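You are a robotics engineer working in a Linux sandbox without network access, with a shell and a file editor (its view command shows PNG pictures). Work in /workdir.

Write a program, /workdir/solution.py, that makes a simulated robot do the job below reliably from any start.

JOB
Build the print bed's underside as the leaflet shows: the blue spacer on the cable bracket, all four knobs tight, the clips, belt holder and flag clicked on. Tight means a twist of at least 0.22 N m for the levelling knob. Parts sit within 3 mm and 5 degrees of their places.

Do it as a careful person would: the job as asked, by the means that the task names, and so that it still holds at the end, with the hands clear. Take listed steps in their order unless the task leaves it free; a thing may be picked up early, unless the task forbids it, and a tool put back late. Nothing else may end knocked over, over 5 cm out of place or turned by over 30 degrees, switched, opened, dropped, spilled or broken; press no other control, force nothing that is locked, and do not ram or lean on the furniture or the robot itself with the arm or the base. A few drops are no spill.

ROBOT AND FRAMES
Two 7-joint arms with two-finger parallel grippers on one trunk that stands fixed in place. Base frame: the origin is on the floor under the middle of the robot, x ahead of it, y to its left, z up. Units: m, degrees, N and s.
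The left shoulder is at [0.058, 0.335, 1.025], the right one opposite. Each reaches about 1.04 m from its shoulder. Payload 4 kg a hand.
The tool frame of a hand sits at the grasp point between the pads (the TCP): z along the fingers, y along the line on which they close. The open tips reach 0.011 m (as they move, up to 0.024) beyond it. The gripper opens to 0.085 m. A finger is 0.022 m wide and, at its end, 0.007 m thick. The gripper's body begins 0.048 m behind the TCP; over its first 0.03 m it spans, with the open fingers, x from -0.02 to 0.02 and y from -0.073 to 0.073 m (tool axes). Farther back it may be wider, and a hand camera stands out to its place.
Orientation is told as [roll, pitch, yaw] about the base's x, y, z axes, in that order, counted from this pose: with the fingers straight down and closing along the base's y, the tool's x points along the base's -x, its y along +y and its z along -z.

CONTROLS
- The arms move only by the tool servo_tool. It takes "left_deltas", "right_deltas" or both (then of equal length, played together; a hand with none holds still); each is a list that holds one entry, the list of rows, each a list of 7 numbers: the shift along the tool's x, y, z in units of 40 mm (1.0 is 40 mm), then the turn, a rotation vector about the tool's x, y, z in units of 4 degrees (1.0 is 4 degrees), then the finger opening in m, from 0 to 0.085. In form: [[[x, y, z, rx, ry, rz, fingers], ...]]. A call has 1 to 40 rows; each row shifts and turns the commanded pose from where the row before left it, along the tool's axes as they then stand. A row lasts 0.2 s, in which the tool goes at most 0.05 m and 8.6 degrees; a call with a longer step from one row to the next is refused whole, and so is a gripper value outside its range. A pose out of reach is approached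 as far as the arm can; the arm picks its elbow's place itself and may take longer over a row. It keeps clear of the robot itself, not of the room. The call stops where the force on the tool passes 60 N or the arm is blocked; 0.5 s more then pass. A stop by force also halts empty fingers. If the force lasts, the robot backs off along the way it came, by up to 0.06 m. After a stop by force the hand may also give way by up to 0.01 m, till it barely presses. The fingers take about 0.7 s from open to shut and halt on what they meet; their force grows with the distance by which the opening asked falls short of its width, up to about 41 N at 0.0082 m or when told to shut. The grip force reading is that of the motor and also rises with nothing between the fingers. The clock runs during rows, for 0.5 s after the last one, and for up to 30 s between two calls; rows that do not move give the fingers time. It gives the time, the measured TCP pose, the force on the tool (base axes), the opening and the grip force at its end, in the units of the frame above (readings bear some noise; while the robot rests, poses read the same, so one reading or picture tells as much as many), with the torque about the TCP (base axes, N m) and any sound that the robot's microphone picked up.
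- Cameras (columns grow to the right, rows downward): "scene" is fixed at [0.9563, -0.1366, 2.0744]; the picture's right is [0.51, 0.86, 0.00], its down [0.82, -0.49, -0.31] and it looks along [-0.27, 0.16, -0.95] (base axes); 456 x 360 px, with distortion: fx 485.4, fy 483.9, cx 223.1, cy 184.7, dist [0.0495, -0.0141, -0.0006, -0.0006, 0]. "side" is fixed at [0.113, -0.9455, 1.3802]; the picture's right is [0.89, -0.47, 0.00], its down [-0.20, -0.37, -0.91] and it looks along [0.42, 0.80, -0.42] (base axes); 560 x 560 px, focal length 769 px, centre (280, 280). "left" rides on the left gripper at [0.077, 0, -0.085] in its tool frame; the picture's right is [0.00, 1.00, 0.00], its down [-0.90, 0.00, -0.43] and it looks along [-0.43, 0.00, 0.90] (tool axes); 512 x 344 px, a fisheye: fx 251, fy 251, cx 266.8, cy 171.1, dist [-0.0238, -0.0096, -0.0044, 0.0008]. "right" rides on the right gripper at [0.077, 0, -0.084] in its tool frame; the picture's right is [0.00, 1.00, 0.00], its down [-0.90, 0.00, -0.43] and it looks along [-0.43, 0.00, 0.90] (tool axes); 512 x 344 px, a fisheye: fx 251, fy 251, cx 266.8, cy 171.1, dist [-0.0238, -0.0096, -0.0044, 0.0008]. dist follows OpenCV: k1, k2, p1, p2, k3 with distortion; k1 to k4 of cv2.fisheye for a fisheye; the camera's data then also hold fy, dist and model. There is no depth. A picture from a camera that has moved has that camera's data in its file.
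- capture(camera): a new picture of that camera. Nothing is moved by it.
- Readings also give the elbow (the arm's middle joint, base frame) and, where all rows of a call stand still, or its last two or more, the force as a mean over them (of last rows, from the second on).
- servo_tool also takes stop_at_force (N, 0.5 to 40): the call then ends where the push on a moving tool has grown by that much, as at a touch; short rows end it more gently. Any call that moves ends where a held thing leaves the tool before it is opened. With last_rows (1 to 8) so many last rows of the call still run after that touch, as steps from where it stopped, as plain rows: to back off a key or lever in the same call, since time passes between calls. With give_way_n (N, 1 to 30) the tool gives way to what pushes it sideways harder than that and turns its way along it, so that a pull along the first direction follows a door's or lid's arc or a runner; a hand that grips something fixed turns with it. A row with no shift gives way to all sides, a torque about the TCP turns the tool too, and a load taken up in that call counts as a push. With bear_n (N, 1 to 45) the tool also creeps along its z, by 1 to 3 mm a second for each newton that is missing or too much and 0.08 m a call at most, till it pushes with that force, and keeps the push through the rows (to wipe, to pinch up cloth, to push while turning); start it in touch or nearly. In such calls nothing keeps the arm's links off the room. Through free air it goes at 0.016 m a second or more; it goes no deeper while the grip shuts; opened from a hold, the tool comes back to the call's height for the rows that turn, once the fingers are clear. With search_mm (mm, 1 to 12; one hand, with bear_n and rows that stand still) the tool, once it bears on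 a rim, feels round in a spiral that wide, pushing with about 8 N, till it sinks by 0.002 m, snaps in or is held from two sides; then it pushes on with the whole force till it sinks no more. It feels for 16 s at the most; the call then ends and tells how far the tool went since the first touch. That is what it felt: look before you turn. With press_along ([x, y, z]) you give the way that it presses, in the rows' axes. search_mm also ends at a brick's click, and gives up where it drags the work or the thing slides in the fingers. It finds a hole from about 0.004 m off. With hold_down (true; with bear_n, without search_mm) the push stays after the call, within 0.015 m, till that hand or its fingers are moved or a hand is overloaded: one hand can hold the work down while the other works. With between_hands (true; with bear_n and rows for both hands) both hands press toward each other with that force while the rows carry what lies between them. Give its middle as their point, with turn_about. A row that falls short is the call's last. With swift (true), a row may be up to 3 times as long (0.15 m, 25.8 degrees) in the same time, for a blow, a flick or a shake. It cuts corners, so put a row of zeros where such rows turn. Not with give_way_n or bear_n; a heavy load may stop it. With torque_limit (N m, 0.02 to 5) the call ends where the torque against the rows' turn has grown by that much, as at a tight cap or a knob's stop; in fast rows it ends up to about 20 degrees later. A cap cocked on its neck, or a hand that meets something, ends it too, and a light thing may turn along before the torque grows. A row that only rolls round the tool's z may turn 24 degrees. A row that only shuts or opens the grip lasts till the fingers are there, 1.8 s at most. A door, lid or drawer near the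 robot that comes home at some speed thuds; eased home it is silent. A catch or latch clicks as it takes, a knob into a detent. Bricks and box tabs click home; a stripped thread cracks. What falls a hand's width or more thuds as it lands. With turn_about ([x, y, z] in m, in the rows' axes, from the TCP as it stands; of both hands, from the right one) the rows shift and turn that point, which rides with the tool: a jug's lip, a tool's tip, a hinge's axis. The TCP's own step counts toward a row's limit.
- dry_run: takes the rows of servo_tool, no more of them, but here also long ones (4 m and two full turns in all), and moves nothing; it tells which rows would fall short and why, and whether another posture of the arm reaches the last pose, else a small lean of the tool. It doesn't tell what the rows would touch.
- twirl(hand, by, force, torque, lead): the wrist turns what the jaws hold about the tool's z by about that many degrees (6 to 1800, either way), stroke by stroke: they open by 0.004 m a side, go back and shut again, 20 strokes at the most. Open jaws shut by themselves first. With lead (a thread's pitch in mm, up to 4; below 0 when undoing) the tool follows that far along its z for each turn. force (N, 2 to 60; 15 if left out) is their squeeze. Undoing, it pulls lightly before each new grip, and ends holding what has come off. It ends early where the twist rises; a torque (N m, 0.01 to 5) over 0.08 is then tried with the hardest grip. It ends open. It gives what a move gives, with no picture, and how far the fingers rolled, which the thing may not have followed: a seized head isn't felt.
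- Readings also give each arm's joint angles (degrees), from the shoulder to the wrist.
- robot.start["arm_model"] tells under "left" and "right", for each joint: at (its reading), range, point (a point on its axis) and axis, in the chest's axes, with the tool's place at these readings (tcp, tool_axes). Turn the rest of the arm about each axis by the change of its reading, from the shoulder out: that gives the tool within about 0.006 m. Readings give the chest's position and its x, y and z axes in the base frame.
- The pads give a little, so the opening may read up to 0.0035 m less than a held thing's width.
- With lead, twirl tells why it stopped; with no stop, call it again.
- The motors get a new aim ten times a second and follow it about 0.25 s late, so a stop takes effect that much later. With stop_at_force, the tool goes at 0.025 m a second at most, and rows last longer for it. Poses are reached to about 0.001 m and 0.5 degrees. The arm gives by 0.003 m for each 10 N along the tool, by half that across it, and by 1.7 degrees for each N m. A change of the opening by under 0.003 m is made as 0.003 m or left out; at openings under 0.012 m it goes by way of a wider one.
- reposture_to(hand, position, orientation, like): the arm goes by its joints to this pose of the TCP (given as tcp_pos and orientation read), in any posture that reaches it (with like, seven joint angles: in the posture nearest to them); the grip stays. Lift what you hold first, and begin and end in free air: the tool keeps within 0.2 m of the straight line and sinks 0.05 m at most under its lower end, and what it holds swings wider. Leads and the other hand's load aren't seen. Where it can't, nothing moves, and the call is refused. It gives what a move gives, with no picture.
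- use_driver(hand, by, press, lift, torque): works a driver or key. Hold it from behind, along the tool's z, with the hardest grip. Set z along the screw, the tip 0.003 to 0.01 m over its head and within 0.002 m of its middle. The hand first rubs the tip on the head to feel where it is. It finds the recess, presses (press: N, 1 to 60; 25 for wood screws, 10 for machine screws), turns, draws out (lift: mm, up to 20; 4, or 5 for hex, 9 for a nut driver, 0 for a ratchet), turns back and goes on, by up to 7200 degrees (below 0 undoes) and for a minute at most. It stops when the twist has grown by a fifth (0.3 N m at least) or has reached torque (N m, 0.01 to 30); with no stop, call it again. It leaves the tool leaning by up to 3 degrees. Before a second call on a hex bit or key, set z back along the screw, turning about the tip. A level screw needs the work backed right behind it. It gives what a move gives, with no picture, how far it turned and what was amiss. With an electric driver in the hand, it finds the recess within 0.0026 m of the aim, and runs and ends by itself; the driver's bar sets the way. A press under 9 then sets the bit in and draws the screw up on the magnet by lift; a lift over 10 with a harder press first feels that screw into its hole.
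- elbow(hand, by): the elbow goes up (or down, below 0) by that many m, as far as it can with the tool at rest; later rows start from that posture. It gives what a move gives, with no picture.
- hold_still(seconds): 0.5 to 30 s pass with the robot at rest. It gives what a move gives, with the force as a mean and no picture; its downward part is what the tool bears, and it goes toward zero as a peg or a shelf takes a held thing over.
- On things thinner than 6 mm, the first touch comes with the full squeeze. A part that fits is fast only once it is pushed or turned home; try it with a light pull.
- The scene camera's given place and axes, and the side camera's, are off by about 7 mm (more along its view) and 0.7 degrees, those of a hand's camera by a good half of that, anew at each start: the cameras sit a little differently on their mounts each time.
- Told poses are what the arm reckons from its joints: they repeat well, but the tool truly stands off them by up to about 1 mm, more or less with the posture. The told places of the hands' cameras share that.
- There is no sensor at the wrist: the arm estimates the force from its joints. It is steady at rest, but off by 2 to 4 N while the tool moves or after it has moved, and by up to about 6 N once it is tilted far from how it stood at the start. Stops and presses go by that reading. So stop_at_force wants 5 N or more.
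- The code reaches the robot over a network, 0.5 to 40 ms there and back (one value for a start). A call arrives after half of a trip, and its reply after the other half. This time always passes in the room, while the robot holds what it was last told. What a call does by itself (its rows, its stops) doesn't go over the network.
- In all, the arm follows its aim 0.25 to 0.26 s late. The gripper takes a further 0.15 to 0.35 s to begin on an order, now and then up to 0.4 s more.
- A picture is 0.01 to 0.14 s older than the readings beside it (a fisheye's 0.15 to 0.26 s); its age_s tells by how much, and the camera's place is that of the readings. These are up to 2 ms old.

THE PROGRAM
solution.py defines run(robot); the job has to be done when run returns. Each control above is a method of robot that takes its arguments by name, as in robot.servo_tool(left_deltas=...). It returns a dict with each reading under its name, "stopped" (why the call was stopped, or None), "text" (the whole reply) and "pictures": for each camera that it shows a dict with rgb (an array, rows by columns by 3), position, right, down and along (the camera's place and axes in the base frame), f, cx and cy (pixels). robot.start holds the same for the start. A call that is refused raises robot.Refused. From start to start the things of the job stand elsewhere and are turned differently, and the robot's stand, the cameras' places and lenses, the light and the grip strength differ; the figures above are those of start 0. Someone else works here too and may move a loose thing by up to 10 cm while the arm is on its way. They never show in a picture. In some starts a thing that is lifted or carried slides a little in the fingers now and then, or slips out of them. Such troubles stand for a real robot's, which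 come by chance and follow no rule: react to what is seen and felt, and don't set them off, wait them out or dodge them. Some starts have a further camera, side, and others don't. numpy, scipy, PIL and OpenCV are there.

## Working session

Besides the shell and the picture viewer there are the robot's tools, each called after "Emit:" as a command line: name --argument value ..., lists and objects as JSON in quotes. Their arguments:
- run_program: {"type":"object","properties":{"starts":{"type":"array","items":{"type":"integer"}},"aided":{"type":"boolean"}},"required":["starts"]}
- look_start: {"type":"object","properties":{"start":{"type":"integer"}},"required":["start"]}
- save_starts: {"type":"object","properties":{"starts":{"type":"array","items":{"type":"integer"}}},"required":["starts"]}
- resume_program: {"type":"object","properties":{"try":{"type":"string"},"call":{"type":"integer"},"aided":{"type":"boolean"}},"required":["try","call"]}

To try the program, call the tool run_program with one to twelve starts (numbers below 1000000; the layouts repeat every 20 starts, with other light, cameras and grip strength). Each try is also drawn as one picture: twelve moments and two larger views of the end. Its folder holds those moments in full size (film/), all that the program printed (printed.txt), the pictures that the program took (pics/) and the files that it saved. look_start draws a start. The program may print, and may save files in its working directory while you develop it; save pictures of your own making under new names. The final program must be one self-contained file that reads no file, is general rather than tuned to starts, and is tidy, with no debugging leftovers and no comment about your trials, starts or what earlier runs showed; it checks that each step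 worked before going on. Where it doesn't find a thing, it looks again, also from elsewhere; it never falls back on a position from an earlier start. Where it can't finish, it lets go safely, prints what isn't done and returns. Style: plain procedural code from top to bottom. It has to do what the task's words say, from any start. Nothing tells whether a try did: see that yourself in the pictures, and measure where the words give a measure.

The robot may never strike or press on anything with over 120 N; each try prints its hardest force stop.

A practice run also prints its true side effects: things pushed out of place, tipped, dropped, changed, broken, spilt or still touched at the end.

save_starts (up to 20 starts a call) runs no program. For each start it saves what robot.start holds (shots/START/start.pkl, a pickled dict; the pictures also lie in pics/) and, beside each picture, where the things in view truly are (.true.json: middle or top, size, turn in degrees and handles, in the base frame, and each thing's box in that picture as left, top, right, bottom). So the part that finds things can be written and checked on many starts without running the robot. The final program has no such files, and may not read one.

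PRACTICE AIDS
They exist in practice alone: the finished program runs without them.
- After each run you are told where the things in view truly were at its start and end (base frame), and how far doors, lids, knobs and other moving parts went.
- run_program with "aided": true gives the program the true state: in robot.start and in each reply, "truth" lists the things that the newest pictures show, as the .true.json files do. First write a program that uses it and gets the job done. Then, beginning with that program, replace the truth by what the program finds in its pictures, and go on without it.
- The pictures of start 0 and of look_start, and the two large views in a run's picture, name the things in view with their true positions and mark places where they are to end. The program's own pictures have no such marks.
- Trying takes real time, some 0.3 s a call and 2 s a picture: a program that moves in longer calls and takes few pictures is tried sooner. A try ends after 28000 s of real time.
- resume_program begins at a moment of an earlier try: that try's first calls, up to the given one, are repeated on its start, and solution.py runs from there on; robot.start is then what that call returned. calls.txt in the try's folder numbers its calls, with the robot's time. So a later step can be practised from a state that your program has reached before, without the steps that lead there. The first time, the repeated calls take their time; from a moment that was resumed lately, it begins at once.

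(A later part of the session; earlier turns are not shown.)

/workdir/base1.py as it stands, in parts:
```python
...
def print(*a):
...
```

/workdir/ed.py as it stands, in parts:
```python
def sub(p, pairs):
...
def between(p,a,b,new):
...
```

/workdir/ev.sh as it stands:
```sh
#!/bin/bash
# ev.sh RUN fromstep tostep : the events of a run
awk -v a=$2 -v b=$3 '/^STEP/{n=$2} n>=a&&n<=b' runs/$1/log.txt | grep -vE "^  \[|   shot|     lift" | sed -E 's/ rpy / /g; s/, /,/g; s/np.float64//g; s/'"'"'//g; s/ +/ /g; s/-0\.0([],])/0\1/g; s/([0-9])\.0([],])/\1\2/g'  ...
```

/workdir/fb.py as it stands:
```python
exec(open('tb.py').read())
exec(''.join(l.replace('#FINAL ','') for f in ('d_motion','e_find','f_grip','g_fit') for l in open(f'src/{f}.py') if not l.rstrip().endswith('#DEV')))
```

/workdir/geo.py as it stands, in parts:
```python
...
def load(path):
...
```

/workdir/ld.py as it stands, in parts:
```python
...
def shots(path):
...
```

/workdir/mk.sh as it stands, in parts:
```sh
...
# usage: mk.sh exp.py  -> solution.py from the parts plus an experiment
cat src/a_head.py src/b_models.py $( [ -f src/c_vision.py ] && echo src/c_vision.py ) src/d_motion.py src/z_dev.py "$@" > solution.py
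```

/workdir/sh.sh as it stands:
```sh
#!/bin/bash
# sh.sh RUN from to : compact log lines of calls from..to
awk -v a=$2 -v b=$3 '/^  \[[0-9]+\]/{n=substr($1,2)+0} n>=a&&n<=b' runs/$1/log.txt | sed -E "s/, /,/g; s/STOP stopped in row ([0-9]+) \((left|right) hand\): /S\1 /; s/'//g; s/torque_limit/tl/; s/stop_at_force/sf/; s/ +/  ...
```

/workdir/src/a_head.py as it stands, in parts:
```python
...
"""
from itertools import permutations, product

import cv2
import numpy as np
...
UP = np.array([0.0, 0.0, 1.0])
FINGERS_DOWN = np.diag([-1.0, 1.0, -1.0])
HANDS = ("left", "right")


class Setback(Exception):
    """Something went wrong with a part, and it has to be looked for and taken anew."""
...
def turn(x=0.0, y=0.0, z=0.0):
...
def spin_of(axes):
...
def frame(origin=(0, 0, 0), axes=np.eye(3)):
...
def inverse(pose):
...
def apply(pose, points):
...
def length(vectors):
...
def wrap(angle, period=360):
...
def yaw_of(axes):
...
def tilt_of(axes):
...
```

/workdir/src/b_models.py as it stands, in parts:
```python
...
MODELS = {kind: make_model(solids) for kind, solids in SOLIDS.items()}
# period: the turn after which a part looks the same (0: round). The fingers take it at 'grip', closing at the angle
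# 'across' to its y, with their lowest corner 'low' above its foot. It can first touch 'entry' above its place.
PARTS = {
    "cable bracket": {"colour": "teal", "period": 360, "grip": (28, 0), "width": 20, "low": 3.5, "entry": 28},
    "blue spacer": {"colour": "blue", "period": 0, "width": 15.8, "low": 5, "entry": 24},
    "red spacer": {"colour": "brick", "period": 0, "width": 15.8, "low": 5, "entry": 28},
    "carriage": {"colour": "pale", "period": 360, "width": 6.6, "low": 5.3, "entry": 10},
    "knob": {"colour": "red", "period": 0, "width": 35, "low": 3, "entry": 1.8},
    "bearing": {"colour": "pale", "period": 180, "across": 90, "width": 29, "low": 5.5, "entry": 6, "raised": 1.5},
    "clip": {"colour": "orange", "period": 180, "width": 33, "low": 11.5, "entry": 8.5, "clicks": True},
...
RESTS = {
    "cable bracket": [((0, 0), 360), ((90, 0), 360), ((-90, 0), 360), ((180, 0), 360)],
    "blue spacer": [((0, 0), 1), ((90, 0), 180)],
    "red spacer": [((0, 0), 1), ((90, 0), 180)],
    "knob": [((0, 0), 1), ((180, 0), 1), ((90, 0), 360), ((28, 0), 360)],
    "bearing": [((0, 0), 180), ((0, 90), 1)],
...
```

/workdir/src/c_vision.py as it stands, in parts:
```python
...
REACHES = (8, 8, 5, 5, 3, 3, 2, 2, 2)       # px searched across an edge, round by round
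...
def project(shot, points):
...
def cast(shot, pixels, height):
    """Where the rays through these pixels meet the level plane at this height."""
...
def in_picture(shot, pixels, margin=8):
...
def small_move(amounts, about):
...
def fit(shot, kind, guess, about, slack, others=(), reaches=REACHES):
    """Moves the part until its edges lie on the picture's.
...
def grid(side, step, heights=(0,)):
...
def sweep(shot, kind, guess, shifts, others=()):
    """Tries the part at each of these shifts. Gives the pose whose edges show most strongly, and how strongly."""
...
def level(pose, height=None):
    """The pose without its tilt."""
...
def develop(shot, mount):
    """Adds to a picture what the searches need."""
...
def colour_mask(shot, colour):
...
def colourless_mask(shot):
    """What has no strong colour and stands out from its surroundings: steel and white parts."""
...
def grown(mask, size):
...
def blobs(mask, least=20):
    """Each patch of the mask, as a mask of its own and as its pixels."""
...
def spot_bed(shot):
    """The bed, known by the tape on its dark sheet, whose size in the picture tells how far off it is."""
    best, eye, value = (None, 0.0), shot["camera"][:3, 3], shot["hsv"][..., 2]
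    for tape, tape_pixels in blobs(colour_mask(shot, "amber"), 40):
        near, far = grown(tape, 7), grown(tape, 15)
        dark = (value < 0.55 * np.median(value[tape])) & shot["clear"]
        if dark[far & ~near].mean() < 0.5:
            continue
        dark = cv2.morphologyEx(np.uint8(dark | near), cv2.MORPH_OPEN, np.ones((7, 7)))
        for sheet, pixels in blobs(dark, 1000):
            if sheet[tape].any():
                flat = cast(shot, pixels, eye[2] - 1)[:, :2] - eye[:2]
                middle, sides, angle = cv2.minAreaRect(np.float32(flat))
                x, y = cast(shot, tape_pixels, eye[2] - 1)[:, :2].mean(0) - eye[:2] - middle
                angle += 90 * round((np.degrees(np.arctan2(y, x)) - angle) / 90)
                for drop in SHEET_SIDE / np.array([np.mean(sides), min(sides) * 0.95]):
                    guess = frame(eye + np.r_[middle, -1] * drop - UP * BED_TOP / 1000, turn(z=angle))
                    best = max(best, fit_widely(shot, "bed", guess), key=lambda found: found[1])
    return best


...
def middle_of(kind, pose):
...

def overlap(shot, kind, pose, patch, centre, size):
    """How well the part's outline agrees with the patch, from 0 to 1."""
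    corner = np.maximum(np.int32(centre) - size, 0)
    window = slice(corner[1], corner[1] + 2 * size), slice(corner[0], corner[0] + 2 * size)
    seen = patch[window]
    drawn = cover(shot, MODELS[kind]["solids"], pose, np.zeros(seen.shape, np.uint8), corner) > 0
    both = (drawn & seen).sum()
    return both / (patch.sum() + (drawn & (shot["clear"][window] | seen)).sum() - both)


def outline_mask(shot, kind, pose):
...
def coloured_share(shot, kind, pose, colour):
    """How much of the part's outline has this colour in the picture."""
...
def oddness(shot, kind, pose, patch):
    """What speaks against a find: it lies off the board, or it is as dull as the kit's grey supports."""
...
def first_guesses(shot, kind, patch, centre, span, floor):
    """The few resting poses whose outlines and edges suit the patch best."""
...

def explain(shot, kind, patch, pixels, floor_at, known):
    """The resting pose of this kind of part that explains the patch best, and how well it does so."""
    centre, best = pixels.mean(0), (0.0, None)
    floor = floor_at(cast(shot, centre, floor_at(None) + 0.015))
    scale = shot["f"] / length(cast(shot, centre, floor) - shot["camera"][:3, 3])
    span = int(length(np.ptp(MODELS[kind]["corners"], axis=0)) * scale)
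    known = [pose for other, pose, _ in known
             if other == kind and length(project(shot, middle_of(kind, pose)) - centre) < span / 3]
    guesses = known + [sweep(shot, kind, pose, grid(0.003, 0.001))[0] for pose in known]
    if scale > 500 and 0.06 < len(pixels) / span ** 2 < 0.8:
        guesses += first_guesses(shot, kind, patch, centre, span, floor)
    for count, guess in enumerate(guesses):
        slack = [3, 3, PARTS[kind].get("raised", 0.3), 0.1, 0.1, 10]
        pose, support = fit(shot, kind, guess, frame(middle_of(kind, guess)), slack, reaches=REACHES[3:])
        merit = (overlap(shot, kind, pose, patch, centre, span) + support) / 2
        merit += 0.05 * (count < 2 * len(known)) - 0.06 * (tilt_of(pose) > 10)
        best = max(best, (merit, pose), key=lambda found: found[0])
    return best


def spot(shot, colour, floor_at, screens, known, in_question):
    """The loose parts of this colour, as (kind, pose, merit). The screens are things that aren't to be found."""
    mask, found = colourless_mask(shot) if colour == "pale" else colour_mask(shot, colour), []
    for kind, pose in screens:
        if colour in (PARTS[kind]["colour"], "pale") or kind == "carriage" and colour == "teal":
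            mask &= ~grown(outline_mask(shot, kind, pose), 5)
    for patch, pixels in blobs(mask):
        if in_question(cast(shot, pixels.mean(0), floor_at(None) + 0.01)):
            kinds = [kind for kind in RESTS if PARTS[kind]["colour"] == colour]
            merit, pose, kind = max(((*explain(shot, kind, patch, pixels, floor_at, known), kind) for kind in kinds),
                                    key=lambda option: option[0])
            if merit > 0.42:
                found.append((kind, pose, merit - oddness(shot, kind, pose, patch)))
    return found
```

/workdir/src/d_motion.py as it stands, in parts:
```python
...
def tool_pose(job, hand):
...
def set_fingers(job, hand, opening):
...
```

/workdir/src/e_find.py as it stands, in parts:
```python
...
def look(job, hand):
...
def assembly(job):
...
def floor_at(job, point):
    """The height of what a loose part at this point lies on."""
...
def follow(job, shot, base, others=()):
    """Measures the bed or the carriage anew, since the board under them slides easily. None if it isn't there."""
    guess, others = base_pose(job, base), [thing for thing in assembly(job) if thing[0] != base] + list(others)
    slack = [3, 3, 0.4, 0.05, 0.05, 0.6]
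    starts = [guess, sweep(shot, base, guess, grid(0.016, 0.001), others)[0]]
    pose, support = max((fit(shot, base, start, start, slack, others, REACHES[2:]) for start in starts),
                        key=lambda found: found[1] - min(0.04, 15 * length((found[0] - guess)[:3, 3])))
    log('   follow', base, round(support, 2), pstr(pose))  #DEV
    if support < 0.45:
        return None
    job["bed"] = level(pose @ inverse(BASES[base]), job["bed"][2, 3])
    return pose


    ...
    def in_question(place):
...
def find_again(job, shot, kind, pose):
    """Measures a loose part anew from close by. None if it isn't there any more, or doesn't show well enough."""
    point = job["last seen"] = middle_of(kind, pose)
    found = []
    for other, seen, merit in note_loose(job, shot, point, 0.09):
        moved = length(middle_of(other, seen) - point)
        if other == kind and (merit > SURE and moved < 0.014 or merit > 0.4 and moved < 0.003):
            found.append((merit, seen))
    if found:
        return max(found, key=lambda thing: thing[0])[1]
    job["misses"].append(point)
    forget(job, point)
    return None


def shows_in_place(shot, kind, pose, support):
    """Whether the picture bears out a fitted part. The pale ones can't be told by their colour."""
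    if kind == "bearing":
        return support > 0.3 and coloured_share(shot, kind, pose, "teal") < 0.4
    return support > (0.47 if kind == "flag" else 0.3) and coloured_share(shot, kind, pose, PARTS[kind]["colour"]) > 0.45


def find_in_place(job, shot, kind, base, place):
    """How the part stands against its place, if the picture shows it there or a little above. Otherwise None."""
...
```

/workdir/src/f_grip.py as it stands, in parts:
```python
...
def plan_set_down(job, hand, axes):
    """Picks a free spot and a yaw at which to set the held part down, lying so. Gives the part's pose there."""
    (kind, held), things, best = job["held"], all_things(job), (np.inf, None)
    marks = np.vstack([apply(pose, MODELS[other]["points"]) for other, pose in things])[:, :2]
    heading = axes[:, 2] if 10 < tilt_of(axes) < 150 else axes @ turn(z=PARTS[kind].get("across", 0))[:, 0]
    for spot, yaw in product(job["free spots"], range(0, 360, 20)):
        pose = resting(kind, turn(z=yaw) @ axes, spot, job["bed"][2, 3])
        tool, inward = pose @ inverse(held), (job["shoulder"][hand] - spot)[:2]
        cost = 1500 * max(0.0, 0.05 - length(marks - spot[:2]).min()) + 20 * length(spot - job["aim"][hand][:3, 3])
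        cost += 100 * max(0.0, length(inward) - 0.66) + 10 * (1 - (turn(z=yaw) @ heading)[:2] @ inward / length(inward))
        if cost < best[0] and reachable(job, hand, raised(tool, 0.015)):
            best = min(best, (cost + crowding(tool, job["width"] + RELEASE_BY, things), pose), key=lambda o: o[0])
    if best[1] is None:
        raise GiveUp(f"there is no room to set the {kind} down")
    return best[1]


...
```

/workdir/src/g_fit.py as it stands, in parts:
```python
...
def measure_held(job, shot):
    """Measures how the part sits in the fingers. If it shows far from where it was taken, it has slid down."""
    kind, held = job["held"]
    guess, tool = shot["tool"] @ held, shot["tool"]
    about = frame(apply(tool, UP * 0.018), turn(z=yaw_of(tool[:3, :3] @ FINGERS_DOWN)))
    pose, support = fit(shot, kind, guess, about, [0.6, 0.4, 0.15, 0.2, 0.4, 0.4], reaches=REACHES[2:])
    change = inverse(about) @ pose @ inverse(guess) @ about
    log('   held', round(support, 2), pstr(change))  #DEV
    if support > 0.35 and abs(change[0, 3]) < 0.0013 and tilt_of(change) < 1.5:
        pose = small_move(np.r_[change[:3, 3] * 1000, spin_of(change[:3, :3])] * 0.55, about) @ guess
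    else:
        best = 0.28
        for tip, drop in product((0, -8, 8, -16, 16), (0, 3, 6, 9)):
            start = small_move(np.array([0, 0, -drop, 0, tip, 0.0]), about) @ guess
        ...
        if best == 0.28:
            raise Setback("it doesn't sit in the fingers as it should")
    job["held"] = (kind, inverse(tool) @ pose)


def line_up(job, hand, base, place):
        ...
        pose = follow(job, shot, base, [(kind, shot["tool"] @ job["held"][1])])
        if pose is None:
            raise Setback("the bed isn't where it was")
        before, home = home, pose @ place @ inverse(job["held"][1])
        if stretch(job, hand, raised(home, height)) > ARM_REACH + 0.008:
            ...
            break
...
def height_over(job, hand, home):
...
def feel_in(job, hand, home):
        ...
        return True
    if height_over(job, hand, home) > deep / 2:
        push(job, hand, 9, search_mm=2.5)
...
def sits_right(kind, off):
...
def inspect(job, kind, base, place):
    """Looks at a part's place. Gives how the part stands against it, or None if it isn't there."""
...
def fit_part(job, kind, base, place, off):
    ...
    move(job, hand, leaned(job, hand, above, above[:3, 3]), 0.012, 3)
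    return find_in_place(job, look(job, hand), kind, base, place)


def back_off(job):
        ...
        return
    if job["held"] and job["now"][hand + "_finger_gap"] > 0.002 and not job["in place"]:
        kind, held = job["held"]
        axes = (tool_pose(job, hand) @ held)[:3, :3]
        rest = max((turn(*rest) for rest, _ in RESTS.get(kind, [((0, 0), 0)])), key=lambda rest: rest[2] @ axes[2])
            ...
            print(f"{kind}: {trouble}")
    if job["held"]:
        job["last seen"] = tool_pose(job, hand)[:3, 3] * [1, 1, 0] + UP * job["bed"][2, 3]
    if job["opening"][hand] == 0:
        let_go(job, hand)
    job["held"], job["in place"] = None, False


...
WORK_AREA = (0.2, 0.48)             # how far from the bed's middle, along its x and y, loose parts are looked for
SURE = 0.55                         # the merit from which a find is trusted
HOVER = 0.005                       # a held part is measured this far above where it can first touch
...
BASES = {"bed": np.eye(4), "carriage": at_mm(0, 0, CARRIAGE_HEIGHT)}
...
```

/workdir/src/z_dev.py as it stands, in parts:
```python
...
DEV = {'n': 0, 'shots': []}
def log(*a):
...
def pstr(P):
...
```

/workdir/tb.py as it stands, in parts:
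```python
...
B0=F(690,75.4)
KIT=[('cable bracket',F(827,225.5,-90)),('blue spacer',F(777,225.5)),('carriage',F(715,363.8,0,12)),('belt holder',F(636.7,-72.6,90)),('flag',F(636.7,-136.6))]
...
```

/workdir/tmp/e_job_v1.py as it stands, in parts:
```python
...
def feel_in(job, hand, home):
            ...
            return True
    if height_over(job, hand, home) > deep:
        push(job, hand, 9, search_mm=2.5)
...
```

```bash
cd /workdir && ./ev.sh 020_start10 10 11 130; n=$(grep "^STEP 10" runs/020_start10/log.txt | awk '{print $5}'); ./sh.sh 020_start10 $((n+4)) $((n+22)) 120 | grep "^ \["
```

```text
STEP 10 bearing call 454 t 1028.4
 seen [(bearing,[699.3,-272,747.1],0,0,0.85)]
 plan right pitch 28 cost 43.9 take [699.3,-283,778.5] [180,-28,90.2]
 held 0.72 [1.5,-0.2,0] [0,-0.1,0]
 held slid 0.69 [0.3,-0.3,1.3] [0,-9.6,0]
 follow carriage 0.58 [689.1,76.1,770.1] [0,0,-1.1]
 down 7 off [0.9,-0.4,2.7] entry 6.0
 down 11 off [0.7,-0.2,2.6] entry 6.0
 searched off [-0.1,-0.9,3]
 held 0.63 [0.3,0,0] [0,0,0]
 follow carriage 0.55 [689.4,76.1,770.2] [0,0,-0.9]
 down 7 off [0.4,0,2.7] entry 6.0
 down 11 off [0.7,0.2,2.6] entry 6.0
 searched off [1.1,-2.5,2.8]
 home off [1.2,-2.6,2.7] 
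 follow carriage 0.63 [689.9,75.9,769.9] [0,0,-0.6]
 check bearing 0.35 [0.2,1,0.3] [-0.1,0,1]
STEP 11 bearing call 478 t 1091.1
 seen [(bearing,[768.1,-212.3,748.6],0,0,0.15),(bearing,[768.1,-212.3,748.6],0,0,0.76)]
 plan right pitch 12 cost 26.9 take [768,-217.2,779.3] [180,-12,89.6]
 held 0.69 [0.4,-0.1,0] [0,0,0]
 follow carriage 0.54 [690,75.7,769.8] [0,0,-0.5]
 down 7 off [0.1,0.2,1.9] entry 6.0
 down 11 off [0.1,0.2,1.9] entry 6.0
 searched off [0.4,5.3,2.1]
 held 0.66 [0.1,0,0] [0,0,0]
 follow carriage 0.53 [690,77.8,769.9] [0,0,-0.5]
 down 7 off [0.1,0,1.8] entry 6.0
 down 11 off [0.2,0,1.8] entry 6.0
 searched off [-0.4,4.2,2.2]
 home off [-0.3,4.3,1.9] 
 follow carriage 0.6 [689.7,78.8,770.1] [0,0,-0.1]
 check bearing 0.73 [0,0.3,-0.2] [-0.1,0,0]
 [458] t1034.7 r 3 [699.0,-282.4,806.8] [-0.2,28.2,-89.7] F [-0.2,-2.1,1.4] Tz 0.12 g 47.2 0.1 q7 73 
 [459] t1036.6 r 7 {sf: 10} [699.4,-282.9,778.7] [-0.1,28.2,-89.6] F [-0.2,-2.6,1.8] Tz 0.14 g 47.2 0.0 q7 74 
 [460] t1038.1 r 2 [699.7,-282.8,778.7] [0.2,28.0,-89.5] F [-1.1,-2.3,1.4] Tz 0.12 g 28.8 42.5 q7 74 
 [461] t1043.8 r 26 [716.1,101.3,817.1] [0.1,27.6,-90.9] F [-0.4,-2.2,0.2] Tz 0.14 g 28.8 43.2 q7 55 
 [463] t1045.3 r 3 [716.1,100.2,811.5] [-0.3,37.7,-91.3] F [-1.8,-1.7,0.5] Tz 0.17 g 28.8 42.8 q7 57 
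 [464] t1046.0 r 1 [716.4,99.8,810.1] [-0.3,37.6,-91.2] F [-0.9,-2.3,0.4] Tz 0.27 g 28.8 42.9 q7 57 
 [465] t1047.2 r 3 {sf: 7} [716.7,99.5,807.1] [-0.1,37.8,-91.1] F [-3.4,-3.1,6.0] Tz 0.14 g 28.8 42.2 q7 57 
 [466] t1048.0 r 2 {sf: 11} [716.5,99.7,807.0] [0.4,37.6,-90.8] F [-1.7,-3.9,10.8] Tz 0.14 g 28.8 43.0 q7 57 
 [467] t1064.8 r 3 {bear_n: 9,search_mm: 2.5} [715.7,99.0,807.4] [0.3,37.3,-91.9] F [-0.7,-5.4,8.8] Tz 0.11 g 28.8 42.9 
 [468] t1065.5 r 1 [714.1,101.4,808.6] [0.6,37.3,-91.1] F [1.0,-2.6,0.6] Tz 0.07 g 28.8 42.6 q7 57 
 [469] t1066.8 r 4 [714.3,100.7,813.9] [-0.4,37.7,-91.3] F [-1.2,-1.6,-0.2] Tz -0.03 g 28.8 42.6 q7 58 
 [471] t1067.8 r 2 [714.1,100.7,811.6] [-0.4,37.7,-90.8] F [0.1,-2.5,0.1] Tz 0.15 g 28.8 42.5 q7 59 
 [472] t1068.5 r 1 [716.3,100.3,810.7] [-0.4,37.7,-90.8] F [-0.5,-1.4,-0.2] Tz 0.07 g 28.8 43.2 q7 59 
 [473] t1069.7 r 3 {sf: 7} [716.5,100.2,807.1] [0.0,37.8,-90.8] F [-2.6,-2.9,5.2] Tz 0.08 g 28.8 43.2 q7 59 
 [474] t1070.5 r 2 {sf: 11} [716.8,100.4,807.0] [0.1,38.0,-90.6] F [-5.7,-3.8,11.0] Tz 0.13 g 28.8 42.5 q7 59 
 [475] t1087.3 r 3 {bear_n: 9,search_mm: 2.5} [717.2,97.7,807.2] [0.5,37.4,-90.1] F [2.4,-4.0,7.5] Tz 0.19 g 28.8 42.8 q
 [476] t1089.0 r 2 [717.1,97.6,807.1] [0.4,37.4,-90.1] F [-0.7,-3.0,0.4] Tz 0.16 g 39.6 0.0 q7 60 
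```

```bash
cd /workdir && cat ed.py && python - <<'E'
from ed import *
sub('b_models',[('"entry": 6, "raised": 1.5}','"entry": 6.5, "raised": 1}'),
 ('''# 'across' to its y, with their lowest corner 'low' above its foot. It can first touch 'entry' above its place.''','''# 'across' to its y, with their lowest corner 'low' above its foot. It can first touch 'entry' above its place.
# raised: it may lie in a shallow cradle. tight: it resists all the way in.''')])
sub('c_vision',[('''floor = floor_at(cast(shot, centre, floor_at(None) + 0.015))
''','''floor = floor_at(cast(shot, centre, floor_at(None) + 0.015)) + PARTS[kind].get("raised", 0) / 1000
'''),('''        slack = [3, 3, PARTS[kind].get("raised", 0.3), 0.1, 0.1, 10]
        pose, support = fit(shot, kind, guess, frame(middle_of(kind, guess)), slack, reaches=REACHES[3:])
''','''        pose, support = fit(shot, kind, guess, frame(middle_of(kind, guess)), [3, 3, 0.1, 0.1, 0.1, 10], (), REACHES[3:])
''')])
between('e_find','''    slack = [3, 3, 0.4, 0.05, 0.05, 0.6]
''','''    job["bed"] = level(pose @ inverse(BASES[base])''','''    starts = [guess] + [guess @ frame(axes=turn(z=yaw)) for yaw in (0, 2, -2, 4, -4)]
    best, pose, support = -1.0, None, 0.0
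    for count, start in enumerate(starts):
        if count > 1 and support > LEAST_SUPPORT[base] + 0.12:
            break
        start = sweep(shot, base, start, grid(0.016, 0.001), others)[0] if count else start
        found, share = fit(shot, base, start, start, [3, 3, 0.4, 0.05, 0.05, 0.6], others, REACHES[2:])
        change = inverse(guess) @ found
        merit = share - min(0.04, 15 * length(change[:3, 3])) - 0.01 * abs(yaw_of(change))
        if merit > best:
            best, pose, support = merit, found, share
    log('   follow', base, round(support, 2), pstr(pose))  #DEV
    if support < LEAST_SUPPORT[base]:
        return None
''')
sub('e_find',[('''    if pose is None:
        raise Setback("the bed isn't where it was")
    expected''','''    if pose is None:
        return None
    expected'''),
('''    return support > (0.47 if kind == "flag" else 0.3) and coloured_share(shot, kind, pose, PARTS[kind]["colour"]) > 0.45
''','''    share = coloured_share(shot, kind, pose, PARTS[kind]["colour"])
    return support > (0.47 if kind == "flag" else 0.3) and (share > 0.45 or share > 0.2 and support > 0.65)
''')])
between('g_fit','''    pose, support = fit(shot, kind, guess, about, [0.6''','''    job["held"] = (kind, inverse(tool) @ pose)''','''    loose = 1.5 if kind == "bearing" else 0.6
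    pose, support = fit(shot, kind, guess, about, [loose, 0.4, 0.15, 0.2, 0.4, 0.4], (), REACHES[2:])
    change = inverse(about) @ pose @ inverse(guess) @ about
    log('   held', round(support, 2), pstr(change))  #DEV
    best = support + (0.06 if abs(change[0, 3]) < 2.2 * loose / 1000 else -0.03)
    trust = 0.9 if kind == "bearing" else 0.55
    pose = small_move(np.r_[change[:3, 3] * 1000, spin_of(change[:3, :3])] * trust, about) @ guess
    for tip, drop in product((0, -8, 8, -16, 16) if kind == "cable bracket" else (0,), (0, 3, 6, 9)):
        start = small_move(np.array([0, 0, -drop, 0, tip, 0.0]), about) @ guess
        slack = [0.3, 0.4, 2, 0.3, 2 if kind == "cable bracket" else 0.4, 0.4]
        other, support = fit(shot, kind, start, about, slack, (), REACHES[2:])
        if support - 0.006 * abs(tip) > best:
            pose, best = other, support - 0.006 * abs(tip)
            log('   held slid', round(best, 2), pstr(inverse(about) @ pose @ inverse(guess) @ about))  #DEV
    if best < 0.26:
        raise Setback("it doesn't sit in the fingers as it should")
''')
sub('g_fit',[('''    if height_over(job, hand, home) > deep / 2:''','''    if height_over(job, hand, home) > deep:'''),
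('''    return find_in_place(job, look(job, hand), kind, base, place)
''','''    off = find_in_place(job, look(job, hand), kind, base, place)
    return off if sits_right(kind, off) else inspect(job, kind, base, place)
'''),
('''    if job["held"] and job["now"][hand + "_finger_gap"] > 0.002 and not job["in place"]:
        kind, held = job["held"]
''','''    if job["held"]:
        job["last seen"], job["width"] = tool_pose(job, hand)[:3, 3] * [1, 1, 0] + UP * job["bed"][2, 3], 0.0
        set_fingers(job, hand, 0.0)
    if job["held"] and job["now"][hand + "_finger_gap"] > 0.002 and not job["in place"]:
        (kind, held), job["width"] = job["held"], job["now"][hand + "_finger_gap"]
'''),
('''    if job["held"]:
        job["last seen"] = tool_pose(job, hand)[:3, 3] * [1, 1, 0] + UP * job["bed"][2, 3]
    if job["opening"]''','''    if job["opening"]'''),
('''SURE = 0.55 ''','''LEAST_SUPPORT = {"bed": 0.45, "carriage": 0.36}
SURE = 0.55 ''')])
E
sed -n '/^def measure_held/,/^def line_up/p;/^def back_off/,/^def do_step/p' src/g_fit.py
```

```text
def sub(p, pairs):
    p='src/'+p+'.py'; s=open(p).read()
    for a,b in pairs:
        assert s.count(a)==1,(p,a,s.count(a))
        s=s.replace(a,b)
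    open(p,'w').write(s)
def between(p,a,b,new):
    p='src/'+p+'.py'; s=open(p).read(); i=s.index(a); j=s.index(b,i) if b else len(s)
    open(p,'w').write(s[:i]+new+s[j:])
def measure_held(job, shot):
    """Measures how the part sits in the fingers. If it shows far from where it was taken, it has slid down."""
    kind, held = job["held"]
    guess, tool = shot["tool"] @ held, shot["tool"]
    about = frame(apply(tool, UP * 0.018), turn(z=yaw_of(tool[:3, :3] @ FINGERS_DOWN)))
    loose = 1.5 if kind == "bearing" else 0.6
    pose, support = fit(shot, kind, guess, about, [loose, 0.4, 0.15, 0.2, 0.4, 0.4], (), REACHES[2:])
    change = inverse(about) @ pose @ inverse(guess) @ about
    log('   held', round(support, 2), pstr(change))  #DEV
    best = support + (0.06 if abs(change[0, 3]) < 2.2 * loose / 1000 else -0.03)
    trust = 0.9 if kind == "bearing" else 0.55
    pose = small_move(np.r_[change[:3, 3] * 1000, spin_of(change[:3, :3])] * trust, about) @ guess
    for tip, drop in product((0, -8, 8, -16, 16) if kind == "cable bracket" else (0,), (0, 3, 6, 9)):
        start = small_move(np.array([0, 0, -drop, 0, tip, 0.0]), about) @ guess
        slack = [0.3, 0.4, 2, 0.3, 2 if kind == "cable bracket" else 0.4, 0.4]
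        other, support = fit(shot, kind, start, about, slack, (), REACHES[2:])
        if support - 0.006 * abs(tip) > best:
            pose, best = other, support - 0.006 * abs(tip)
            log('   held slid', round(best, 2), pstr(inverse(about) @ pose @ inverse(guess) @ about))  #DEV
    if best < 0.26:
        raise Setback("it doesn't sit in the fingers as it should")
    job["held"] = (kind, inverse(tool) @ pose)


def line_up(job, hand, base, place):
def back_off(job):
    """After a setback: frees the working hand, without dropping what it still holds."""
    hand = job["working"]
    if hand is None:
        return
    if job["held"]:
        job["last seen"], job["width"] = tool_pose(job, hand)[:3, 3] * [1, 1, 0] + UP * job["bed"][2, 3], 0.0
        set_fingers(job, hand, 0.0)
    if job["held"] and job["now"][hand + "_finger_gap"] > 0.002 and not job["in place"]:
        (kind, held), job["width"] = job["held"], job["now"][hand + "_finger_gap"]
        axes = (tool_pose(job, hand) @ held)[:3, :3]
        rest = max((turn(*rest) for rest, _ in RESTS.get(kind, [((0, 0), 0)])), key=lambda rest: rest[2] @ axes[2])
        try:
            set_down(job, hand, turn(z=yaw_of(axes @ rest.T)) @ rest)
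        except (Setback, GiveUp) as trouble:
            print(f"{kind}: {trouble}")
    if job["opening"][hand] == 0:
        let_go(job, hand)
    job["held"], job["in place"] = None, False


def do_step(job, kind, base, place):
```

```bash
cd /workdir && python - <<'E'
from ed import *
between('c_vision','''def explain(shot, kind, patch''',None,'''def explain(shot, kind, patch, floor_at, known):
    """The resting pose of this kind of part that explains the patch best: (merit, kind, pose)."""
    pixels, best = np.argwhere(patch)[:, ::-1], (0.0, kind, None)
    centre = pixels.mean(0)
    floor = floor_at(cast(shot, centre, floor_at(None) + 0.015)) + PARTS[kind].get("raised", 0) / 1000
    span = span_of(shot, kind, cast(shot, centre, floor))
    known = [pose for other, pose, _ in known
             if other == kind and length(project(shot, middle_of(kind, pose)) - centre) < span / 3]
    guesses = known + [sweep(shot, kind, pose, grid(0.003, 0.001))[0] for pose in known]
    if span > 14 and 0.06 < len(pixels) / span ** 2 < 0.8:
        guesses += first_guesses(shot, kind, patch, centre, span, floor)
    for count, guess in enumerate(guesses):
        about = frame(middle_of(kind, guess))
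        pose, support = fit(shot, kind, guess, about, [3, 3, 0.1, 0.1, 0.1, 10], (), REACHES[3:])
        merit = (overlap(shot, kind, pose, patch, centre, span) + support) / 2
        merit += 0.05 * (count < 2 * len(known)) - 0.06 * (tilt_of(pose) > 10)
        best = max(best, (merit, kind, pose), key=first)
    return best


def halves(patch):
    rows, columns = np.indices(patch.shape)
    for angle in np.radians(range(0, 360, 30)):
        across = columns * np.cos(angle) + rows * np.sin(angle)
        yield patch & (across > np.median(across[patch]))


def parts_in(shot, kinds, patch, floor_at, known):
    """The part that the patch shows, or the two, since things that touch show as one. Gives (merit, kind, pose)."""
    def best_of(pieces):
        return max((explain(shot, kind, piece, floor_at, known) for piece in pieces for kind in kinds), key=first)

    whole = best_of([patch])
    place = cast(shot, np.argwhere(patch).mean(0)[::-1], floor_at(None))
    if whole[0] > 0.66 or not 0.42 < patch.sum() / span_of(shot, kinds[0], place) ** 2 < 1.7:
        return [whole]
    one = best_of(halves(patch))
    if one[0] < 0.45:
        return [whole]
    rest = [piece for piece, _ in blobs(patch & ~grown(outline_mask(shot, *one[1:]), 3))]
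    two = [one] + ([best_of([max(rest, key=np.sum)])] if rest else [])
    two = [best_of([patch & grown(outline_mask(shot, kind, pose), 7)]) for merit, kind, pose in two if merit > 0.3]
    two = [(merit - 0.04, kind, pose) for merit, kind, pose in two]
    return two if max(two, key=first)[0] > whole[0] + 0.04 else [whole]


def spot(shot, colour, floor_at, screens, known, in_question):
    """The loose parts of this colour, as (kind, pose, merit). The screens are things that aren't to be found."""
    mask, found = colourless_mask(shot) if colour == "pale" else colour_mask(shot, colour), []
    kinds = [kind for kind in RESTS if PARTS[kind]["colour"] == colour]
    for kind, pose in screens:
        if colour in (PARTS[kind]["colour"], "pale") or kind == "carriage" and colour == "teal":
            mask &= ~grown(outline_mask(shot, kind, pose), 5)
    for patch, pixels in blobs(mask):
        if in_question(cast(shot, pixels.mean(0), floor_at(None) + 0.01)):
            found += [(kind, pose, merit - oddness(shot, kind, pose, patch))
                      for merit, kind, pose in parts_in(shot, kinds, patch, floor_at, known) if merit > 0.42]
    return found
''')
sub('c_vision',[('''def overlap(shot''','''def span_of(shot, kind, place):
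    """How many pixels across such a part is at this place."""
    return int(length(np.ptp(MODELS[kind]["corners"], axis=0)) * shot["f"] / length(place - shot["camera"][:3, 3]))


def overlap(shot''')])
sub('a_head',[('''from itertools import permutations, product
''','''from itertools import permutations, product
from operator import itemgetter
'''),('''HANDS = ("left", "right")
''','''HANDS = ("left", "right")
first, second = itemgetter(0), itemgetter(1)
''')])
E
grep -n "\bfirst\b\|\bsecond\b" src/*.py | grep -v "key=first" | cut -c1-110 | head -30
```

```text
src/a_head.py:16:first, second = itemgetter(0), itemgetter(1)
src/b_models.py:60:SCREWS = [(75, 75), (75, -75), (-75, 75), (-75, -75)]       # the first stands beside the t
src/b_models.py:118:# 'across' to its y, with their lowest corner 'low' above its foot. It can first touch 'en
src/c_vision.py:169:    amounts, stiffness, first = np.zeros(len(slack)), np.diag(slack ** -2.0), level(shots[
src/c_vision.py:173:        bed = small_move(amounts[12:18], first) @ first
src/c_vision.py:217:    mask = sum(((hue - first) % 360 <= last - first) & (saturation >= least) & (saturation
src/c_vision.py:218:               for first, last, least, most, darkest in COLOURS[colour]) * shot["clear"]
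src/d_motion.py:95:    for first in range(0, len(rows), 40):
src/d_motion.py:96:        reply = call(job, "servo_tool", **{hand + "_deltas": [rows[first:first + 40]]}, **o
src/e_find.py:204:    """The loose parts of this kind with their merits, the best first. Each miss at a spot c
src/f_grip.py:68:        best_twist = 160 + 110 * SIDE[hand] if kind == "knob" else 180      # a knob then has
src/g_fit.py:117:    """The lean and the first and last yaw of a long clockwise stroke that the arm can make r
src/g_fit.py:126:                first = run[max(0, len(run) - 56)]
src/g_fit.py:127:                strokes.append((first - yaw - 3 * abs(pitch), pitch, first, yaw))
src/g_fit.py:176:        first = yaw_after(job, hand, last)
src/g_fit.py:179:        turned += first - end[0]
src/g_fit.py:184:        knob = level(knob, max(seat, knob[2, 3] - (first - end[0]) / 360 * THREAD_PITCH))
src/g_fit.py:185:        pitch, first, last = plan_stroke(job, hand, knob, range(0, 33, 4))
src/g_fit.py:186:        play(job, hand, arc(knob, end, end, 23) + arc(knob, end, (first, pitch), 23))
src/g_fit.py:310:HOVER = 0.005                       # a held part is measured this far above where it can fir
```

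```bash
cd /workdir && sed -i '/^first, second = itemgetter/d' src/a_head.py && sed -i 's/key=first/key=itemgetter(0)/g; s/key=lambda found: found\[1\])/key=itemgetter(1))/; s/key=lambda found: found\[0\])/key=itemgetter(0))/; s/key=lambda option: option\[0\])/key=itemgetter(0))/; s/key=lambda thing: thing\[0\])/key=itemgetter(0))/; s/key=lambda o: o\[0\])/key=itemgetter(0))/' src/*.py && cat > t24.py <<'E'
exec(open('fb.py').read())
S=[s for s in shots('runs/020_start15/shots.pkl') if s['n'] in (466,480,490,514,520,522,524,534,568,628,682)]
P=np.array([.776,-.265,.758]); ims=[]
for s in S:
    develop(s,s['job']['mount'][s['hand']]); t=time.time()
    F_=spot(s,'pale',lambda p:.749,[],[],lambda at:length((at-P)[:2])<.04)
    print(s['n'],round(length(P-s['camera'][:3,3]),2),[(k,(p[:2,3]*1000).round().tolist(),round(yaw_of(p)),round(tilt_of(p)),round(float(m),2)) for k,p,m in F_],round(time.time()-t,1))
E
python t24.py; time python evd.py pale 2
```

```text
466 0.27 [('bearing', [773.0, -269.0], 59, 0, 0.61)] 2.4
480 0.33 [('bearing', [769.0, -273.0], 8, 0, 0.59), ('bearing', [784.0, -258.0], 3, 0, 0.53)] 2.5
490 0.29 [('bearing', [777.0, -263.0], 94, 0, 0.33)] 0.2
514 0.24 [('bearing', [773.0, -268.0], 62, 0, 0.49)] 2.4
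520 0.18 [('bearing', [784.0, -262.0], 2, 0, 0.52), ('bearing', [769.0, -276.0], -1, 0, 0.45)] 2.6
522 0.26 [('bearing', [773.0, -269.0], 61, 0, 0.52)] 2.5
524 0.26 [('bearing', [776.0, -269.0], 60, 0, 0.48)] 2.5
534 0.32 [('bearing', [769.0, -273.0], 2, 0, 0.55), ('bearing', [783.0, -258.0], 4, 0, 0.48)] 2.4
568 0.24 [('bearing', [769.0, -270.0], 0, 0, 0.56), ('bearing', [784.0, -263.0], 2, 0, 0.5)] 2.5
628 0.21 [('bearing', [769.0, -276.0], -2, 0, 0.56), ('bearing', [783.0, -262.0], 1, 0, 0.55)] 2.5
682 0.23 [('bearing', [783.0, -262.0], 2, 0, 0.58), ('bearing', [768.0, -279.0], 9, 0, 0.45)] 2.3
time/shot 3.68
bearing      near  n  14 miss   1 wrong   0 merit p5/50 0.64 0.77 <.5: 0 err p50/95 1.3 4.1 >3.5: 1 yaw>5: 0
bearing      far   n  10 miss   0 wrong   0 merit p5/50 0.39 0.66 <.5: 3 err p50/95 1.1 2.2 >3.5: 0 yaw>5: 2
   false 339 [(700, -300, 1, 0.66), (800, 150, 1, 0.65), (575, 50, 11, 0.62), (775, -300, 2, 0.61), (775, 125, 10, 0.53), (850, 350, 9, 0.5), (775, 100, 22, 0.5), (575, 100, 10, 0.5), (550, -175, 10, 0.5)]
flag         near  n   4 miss   0 wrong   0 merit p5/50 0.81 0.86 <.5: 0 err p50/95 0.7 1.0 >3.5: 0 yaw>5: 0
flag         far   n  27 miss   0 wrong   0 merit p5/50 0.75 0.85 <.5: 0 err p50/95 0.9 2.4 >3.5: 0 yaw>5: 0
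   false 143 [(850, 350, 2, 0.7), (850, 325, 5, 0.63), (600, 125, 2, 0.56), (775, -275, 8, 0.54), (775, 225, 2, 0.52), (800, 150, 2, 0.52), (575, 100, 12, 0.51), (725, -125, 2, 0.51), (575, 50, 3, 0.5)]
real	5m0.640s
user	9m31.805s
sys	0m1.312s
```

```bash
cd /workdir
cat > t25.py <<'E'
exec(open('fb.py').read())
ims=[]
for run,ns in (('15',(463,476)),('23',(385,))):
  for s in shots(f'runs/020_start{run}/shots.pkl'):
    if s['n'] in ns or (run=='15' and s['n']==484):
        develop(s,s['job']['mount'][s['hand']]); m=colourless_mask(s)
        for k,p in assembly(s['job']): m&=~grown(outline_mask(s,k,p),5)
        a=s['rgb'].copy(); b=a.copy(); b[m]=b[m]*.4+np.array([150,0,150]); ims.append(np.hstack([a,b])[::-1,::-1])
cv2.imwrite('tmp/a.png',np.vstack(ims[:3])[...,::-1]); print(len(ims))
E
python t25.py
```

```text
2
```

View /workdir/tmp/a.png

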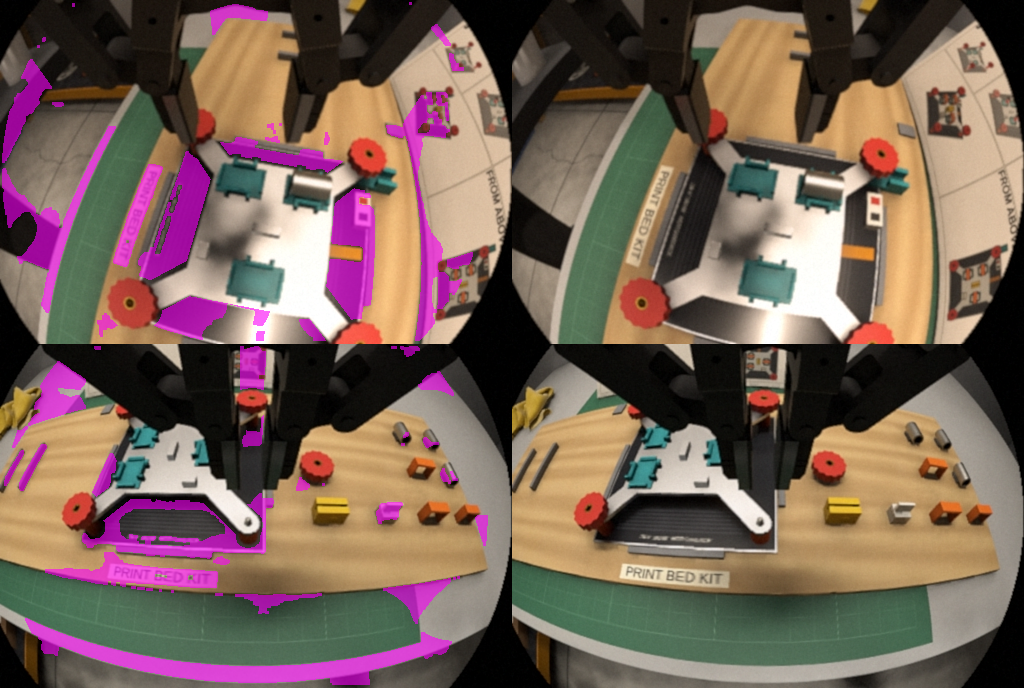

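```bash
cd /workdir && cat > y3.py <<'E'
def stripe_seeds(shot, point, radius):
    """Where the level plane through the point shows a short grey band of even stripes: (strength, place, yaw)."""
    size = int(radius * 1000) + 30
    plane = np.dstack([*np.indices((2 * size, 2 * size))[::-1] - size, np.zeros((2 * size, 2 * size))]) / 1000
    pixels = project(shot, point + plane).astype(np.float32)
    layers = np.dstack([shot["tone"], (shot["hsv"][..., 1] > 0.55) | ~shot["clear"]]).astype(np.float32)
    top = cv2.remap(layers, pixels, None, cv2.INTER_LINEAR, borderValue=(0, 0, 0, 1))
    maps = []
    for yaw in range(0, 180, 9):
        turning = cv2.getRotationMatrix2D((size, size), yaw, 1)
        view = cv2.warpAffine(top, turning, top.shape[:2], borderValue=(0, 0, 0, 1))
        tone, foreign = view[..., :3], cv2.blur(view[..., 3], (21, 13))
        profile, short = cv2.blur(tone, (19, 1)), cv2.blur(tone, (4, 1))
        uneven = cv2.blur((cv2.blur(tone ** 2, (19, 1)) - profile ** 2).sum(2), (1, 19))
        grey = profile.mean(2)
        striped = 3 * (cv2.blur(grey ** 2, (1, 15)) - cv2.blur(grey, (1, 15)) ** 2)
        ends = [cv2.blur(((np.roll(short, shift, 1) - profile) ** 2).sum(2), (1, 17)) for shift in (-20, 21)]
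        strength = np.sqrt(np.min([striped, *ends], 0).clip(0) / (uneven.clip(0) + 0.001)) * (foreign < 0.3)
        maps.append(cv2.warpAffine(np.float32(strength), turning, top.shape[:2], flags=cv2.WARP_INVERSE_MAP | cv2.INTER_LINEAR))
    best, yaws = np.max(maps, 0), 9 * np.argmax(maps, 0)
    peaks = np.argwhere((best == cv2.dilate(best, np.ones((15, 15)))) & (best > 1.0))
    return sorted(((best[tuple(at)], point + plane[tuple(at)], yaws[tuple(at)]) for at in peaks), key=lambda s: -s[0])
E
cat > t26.py <<'E'
exec(open('fb.py').read()); exec(open('y3.py').read())
from multiprocessing import Pool
import collections,sys
def truthB(run,s):
    return [p for k,p in KIT if k=='bearing']
def one(run):
    out=[]
    S=[s for s in shots(f'runs/020_start{run}/shots.pkl') if s['job']['bed'] is not None and (len(s['job']['fitted'])<=10 and not (s['job']['held'] and s['job']['held'][0]=='bearing'))]
    S=[s for s in S if s['n']>22 and not (len(s['job']['fitted'])==10 and s['n']>[x['n'] for x in S if len(x['job']['fitted'])==10][0]+3)]
    for s in S[::2]:
        j=s['job']; develop(s,j['mount'][s['hand']]); mid=cast(s,[s['cx'],s['cy']],.7595); eye=s['camera'][:3,3]
        t=time.time(); seeds=stripe_seeds(s,mid,.2); t=time.time()-t
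        B=[middle_of('bearing',j['bed']@inverse(B0)@p) for p in truthB(run,s)]
        B=[middle_of('bearing',p)+(j['bed']-B0)[:3,3] for p in truthB(run,s)]
        for P in B:
            px=project(s,P+grid(.016,.016))
            if length((P-mid)[:2])<.19 and in_picture(s,px).all() and s['clear'][tuple(np.int32(px).T[::-1])].all():
                n=[x for x in seeds if length((x[1]-P)[:2])<.012]
                out.append(('T',run,s['n'],length(P-eye),n[0][0] if n else 0,n and (n[0][1]-P)*1000,n and wrap(n[0][2],180),t))
        for x in seeds:
            if min(length((x[1]-P)[:2]) for P in B)>.02 and length((x[1]-mid)[:2])<.2 and (abs(apply(inverse(j['bed']),x[1])[:2])<WORK_AREA).all(): out.append(('F',run,s['n'],x[0],x[1]*1000,x[2]))
    return out
with Pool(2) as p: R=sum(p.map(one,[9,10,11,12,13,16,17,18,22,23]),[])
pickle.dump(R,open('tmp/t26.pkl','wb'))
T=[r for r in R if r[0]=='T']; print(len(T),'time',np.mean([r[7] for r in T]).round(2))
for lo,hi in ((0,.21),(.21,.28),(.28,.34),(.34,1)):
    v=np.sort([r[4] for r in T if lo<=r[3]<hi]); 
    if len(v): print(lo,len(v),v[:6].round(1),np.median(v).round(1),'yaw err>10:',sum(abs(r[6])>10 for r in T if lo<=r[3]<hi and r[4]))
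c=collections.defaultdict(list)
for r in R:
    if r[0]=='F': c[tuple(np.round(r[4][:2]/25).astype(int)*25)].append(r[3])
print('false',sum(map(len,c.values())),[(int(a),int(b),len(v),round(float(max(v)),1)) for (a,b),v in sorted(c.items(),key=lambda t:-max(t[1]))][:16])
E
time python t26.py
```

```text
35 time 0.61
0 21 [4.6 4.6 5.2 7.8 8.4 8.8] 9.3 yaw err>10: 0
0.21 12 [3.6 4.5 5.8 7.5 9.6 9.6] 9.7 yaw err>10: 0
0.28 2 [4.3 7.9] 6.1 yaw err>10: 0
false 23370 [(725, 0, 111, 15.2), (650, 125, 73, 14.9), (525, 75, 35, 14.4), (725, 25, 78, 14.2), (700, 0, 97, 14.2), (750, 25, 116, 14.1), (700, 25, 95, 13.9), (500, 75, 27, 13.5), (525, 50, 27, 12.6), (675, 0, 88, 12.5), (750, 50, 111, 12.5), (650, 25, 72, 12.3), (675, 25, 87, 12.3), (650, 0, 62, 12.0), (700, 150, 162, 11.8), (725, 125, 65, 11.4)]
real	1m16.643s
user	2m7.134s
sys	0m5.276s
```

```bash
cd /workdir && cat > t27.py <<'E'
exec(open('fb.py').read())
R=pickle.load(open('tmp/t26.pkl','rb')); C={}
def get(run,n):
    if run not in C: C[run]={s['n']:s for s in shots(f'runs/020_start{run}/shots.pkl')}
    s=C[run][n]; 
    if 'tone' not in s: develop(s,s['job']['mount'][s['hand']])
    return s
def crop(s,P,yaw):
    g=np.dstack([*(np.indices((80,120))[::-1]-np.array([60,40])[:,None,None]),np.zeros((80,120))])/2000
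    return cv2.remap(s['rgb'],project(s,P+g@turn(z=yaw).T).astype(np.float32),None,cv2.INTER_LINEAR)
T=[r for r in R if r[0]=='T'][:30]; ims=[]
for r in T:
    s=get(r[1],r[2]); B=[middle_of('bearing',p)+(s['job']['bed']-B0)[:3,3] for k,p in KIT if k=='bearing']
    P=min(B,key=lambda b:abs(length(b-s['camera'][:3,3])-r[3])); ims.append(crop(s,P,0))
Fs=sorted([r for r in R if r[0]=='F'],key=lambda r:-r[3])[:600:20]
ims+=[crop(get(r[1],r[2]),r[4]/1000,r[5]) for r in Fs]
cv2.imwrite('tmp/a.png',np.vstack([np.hstack(ims[i:i+10]) for i in range(0,60,10)])[...,::-1])
E
python t27.py
```

```text
(no output)
```

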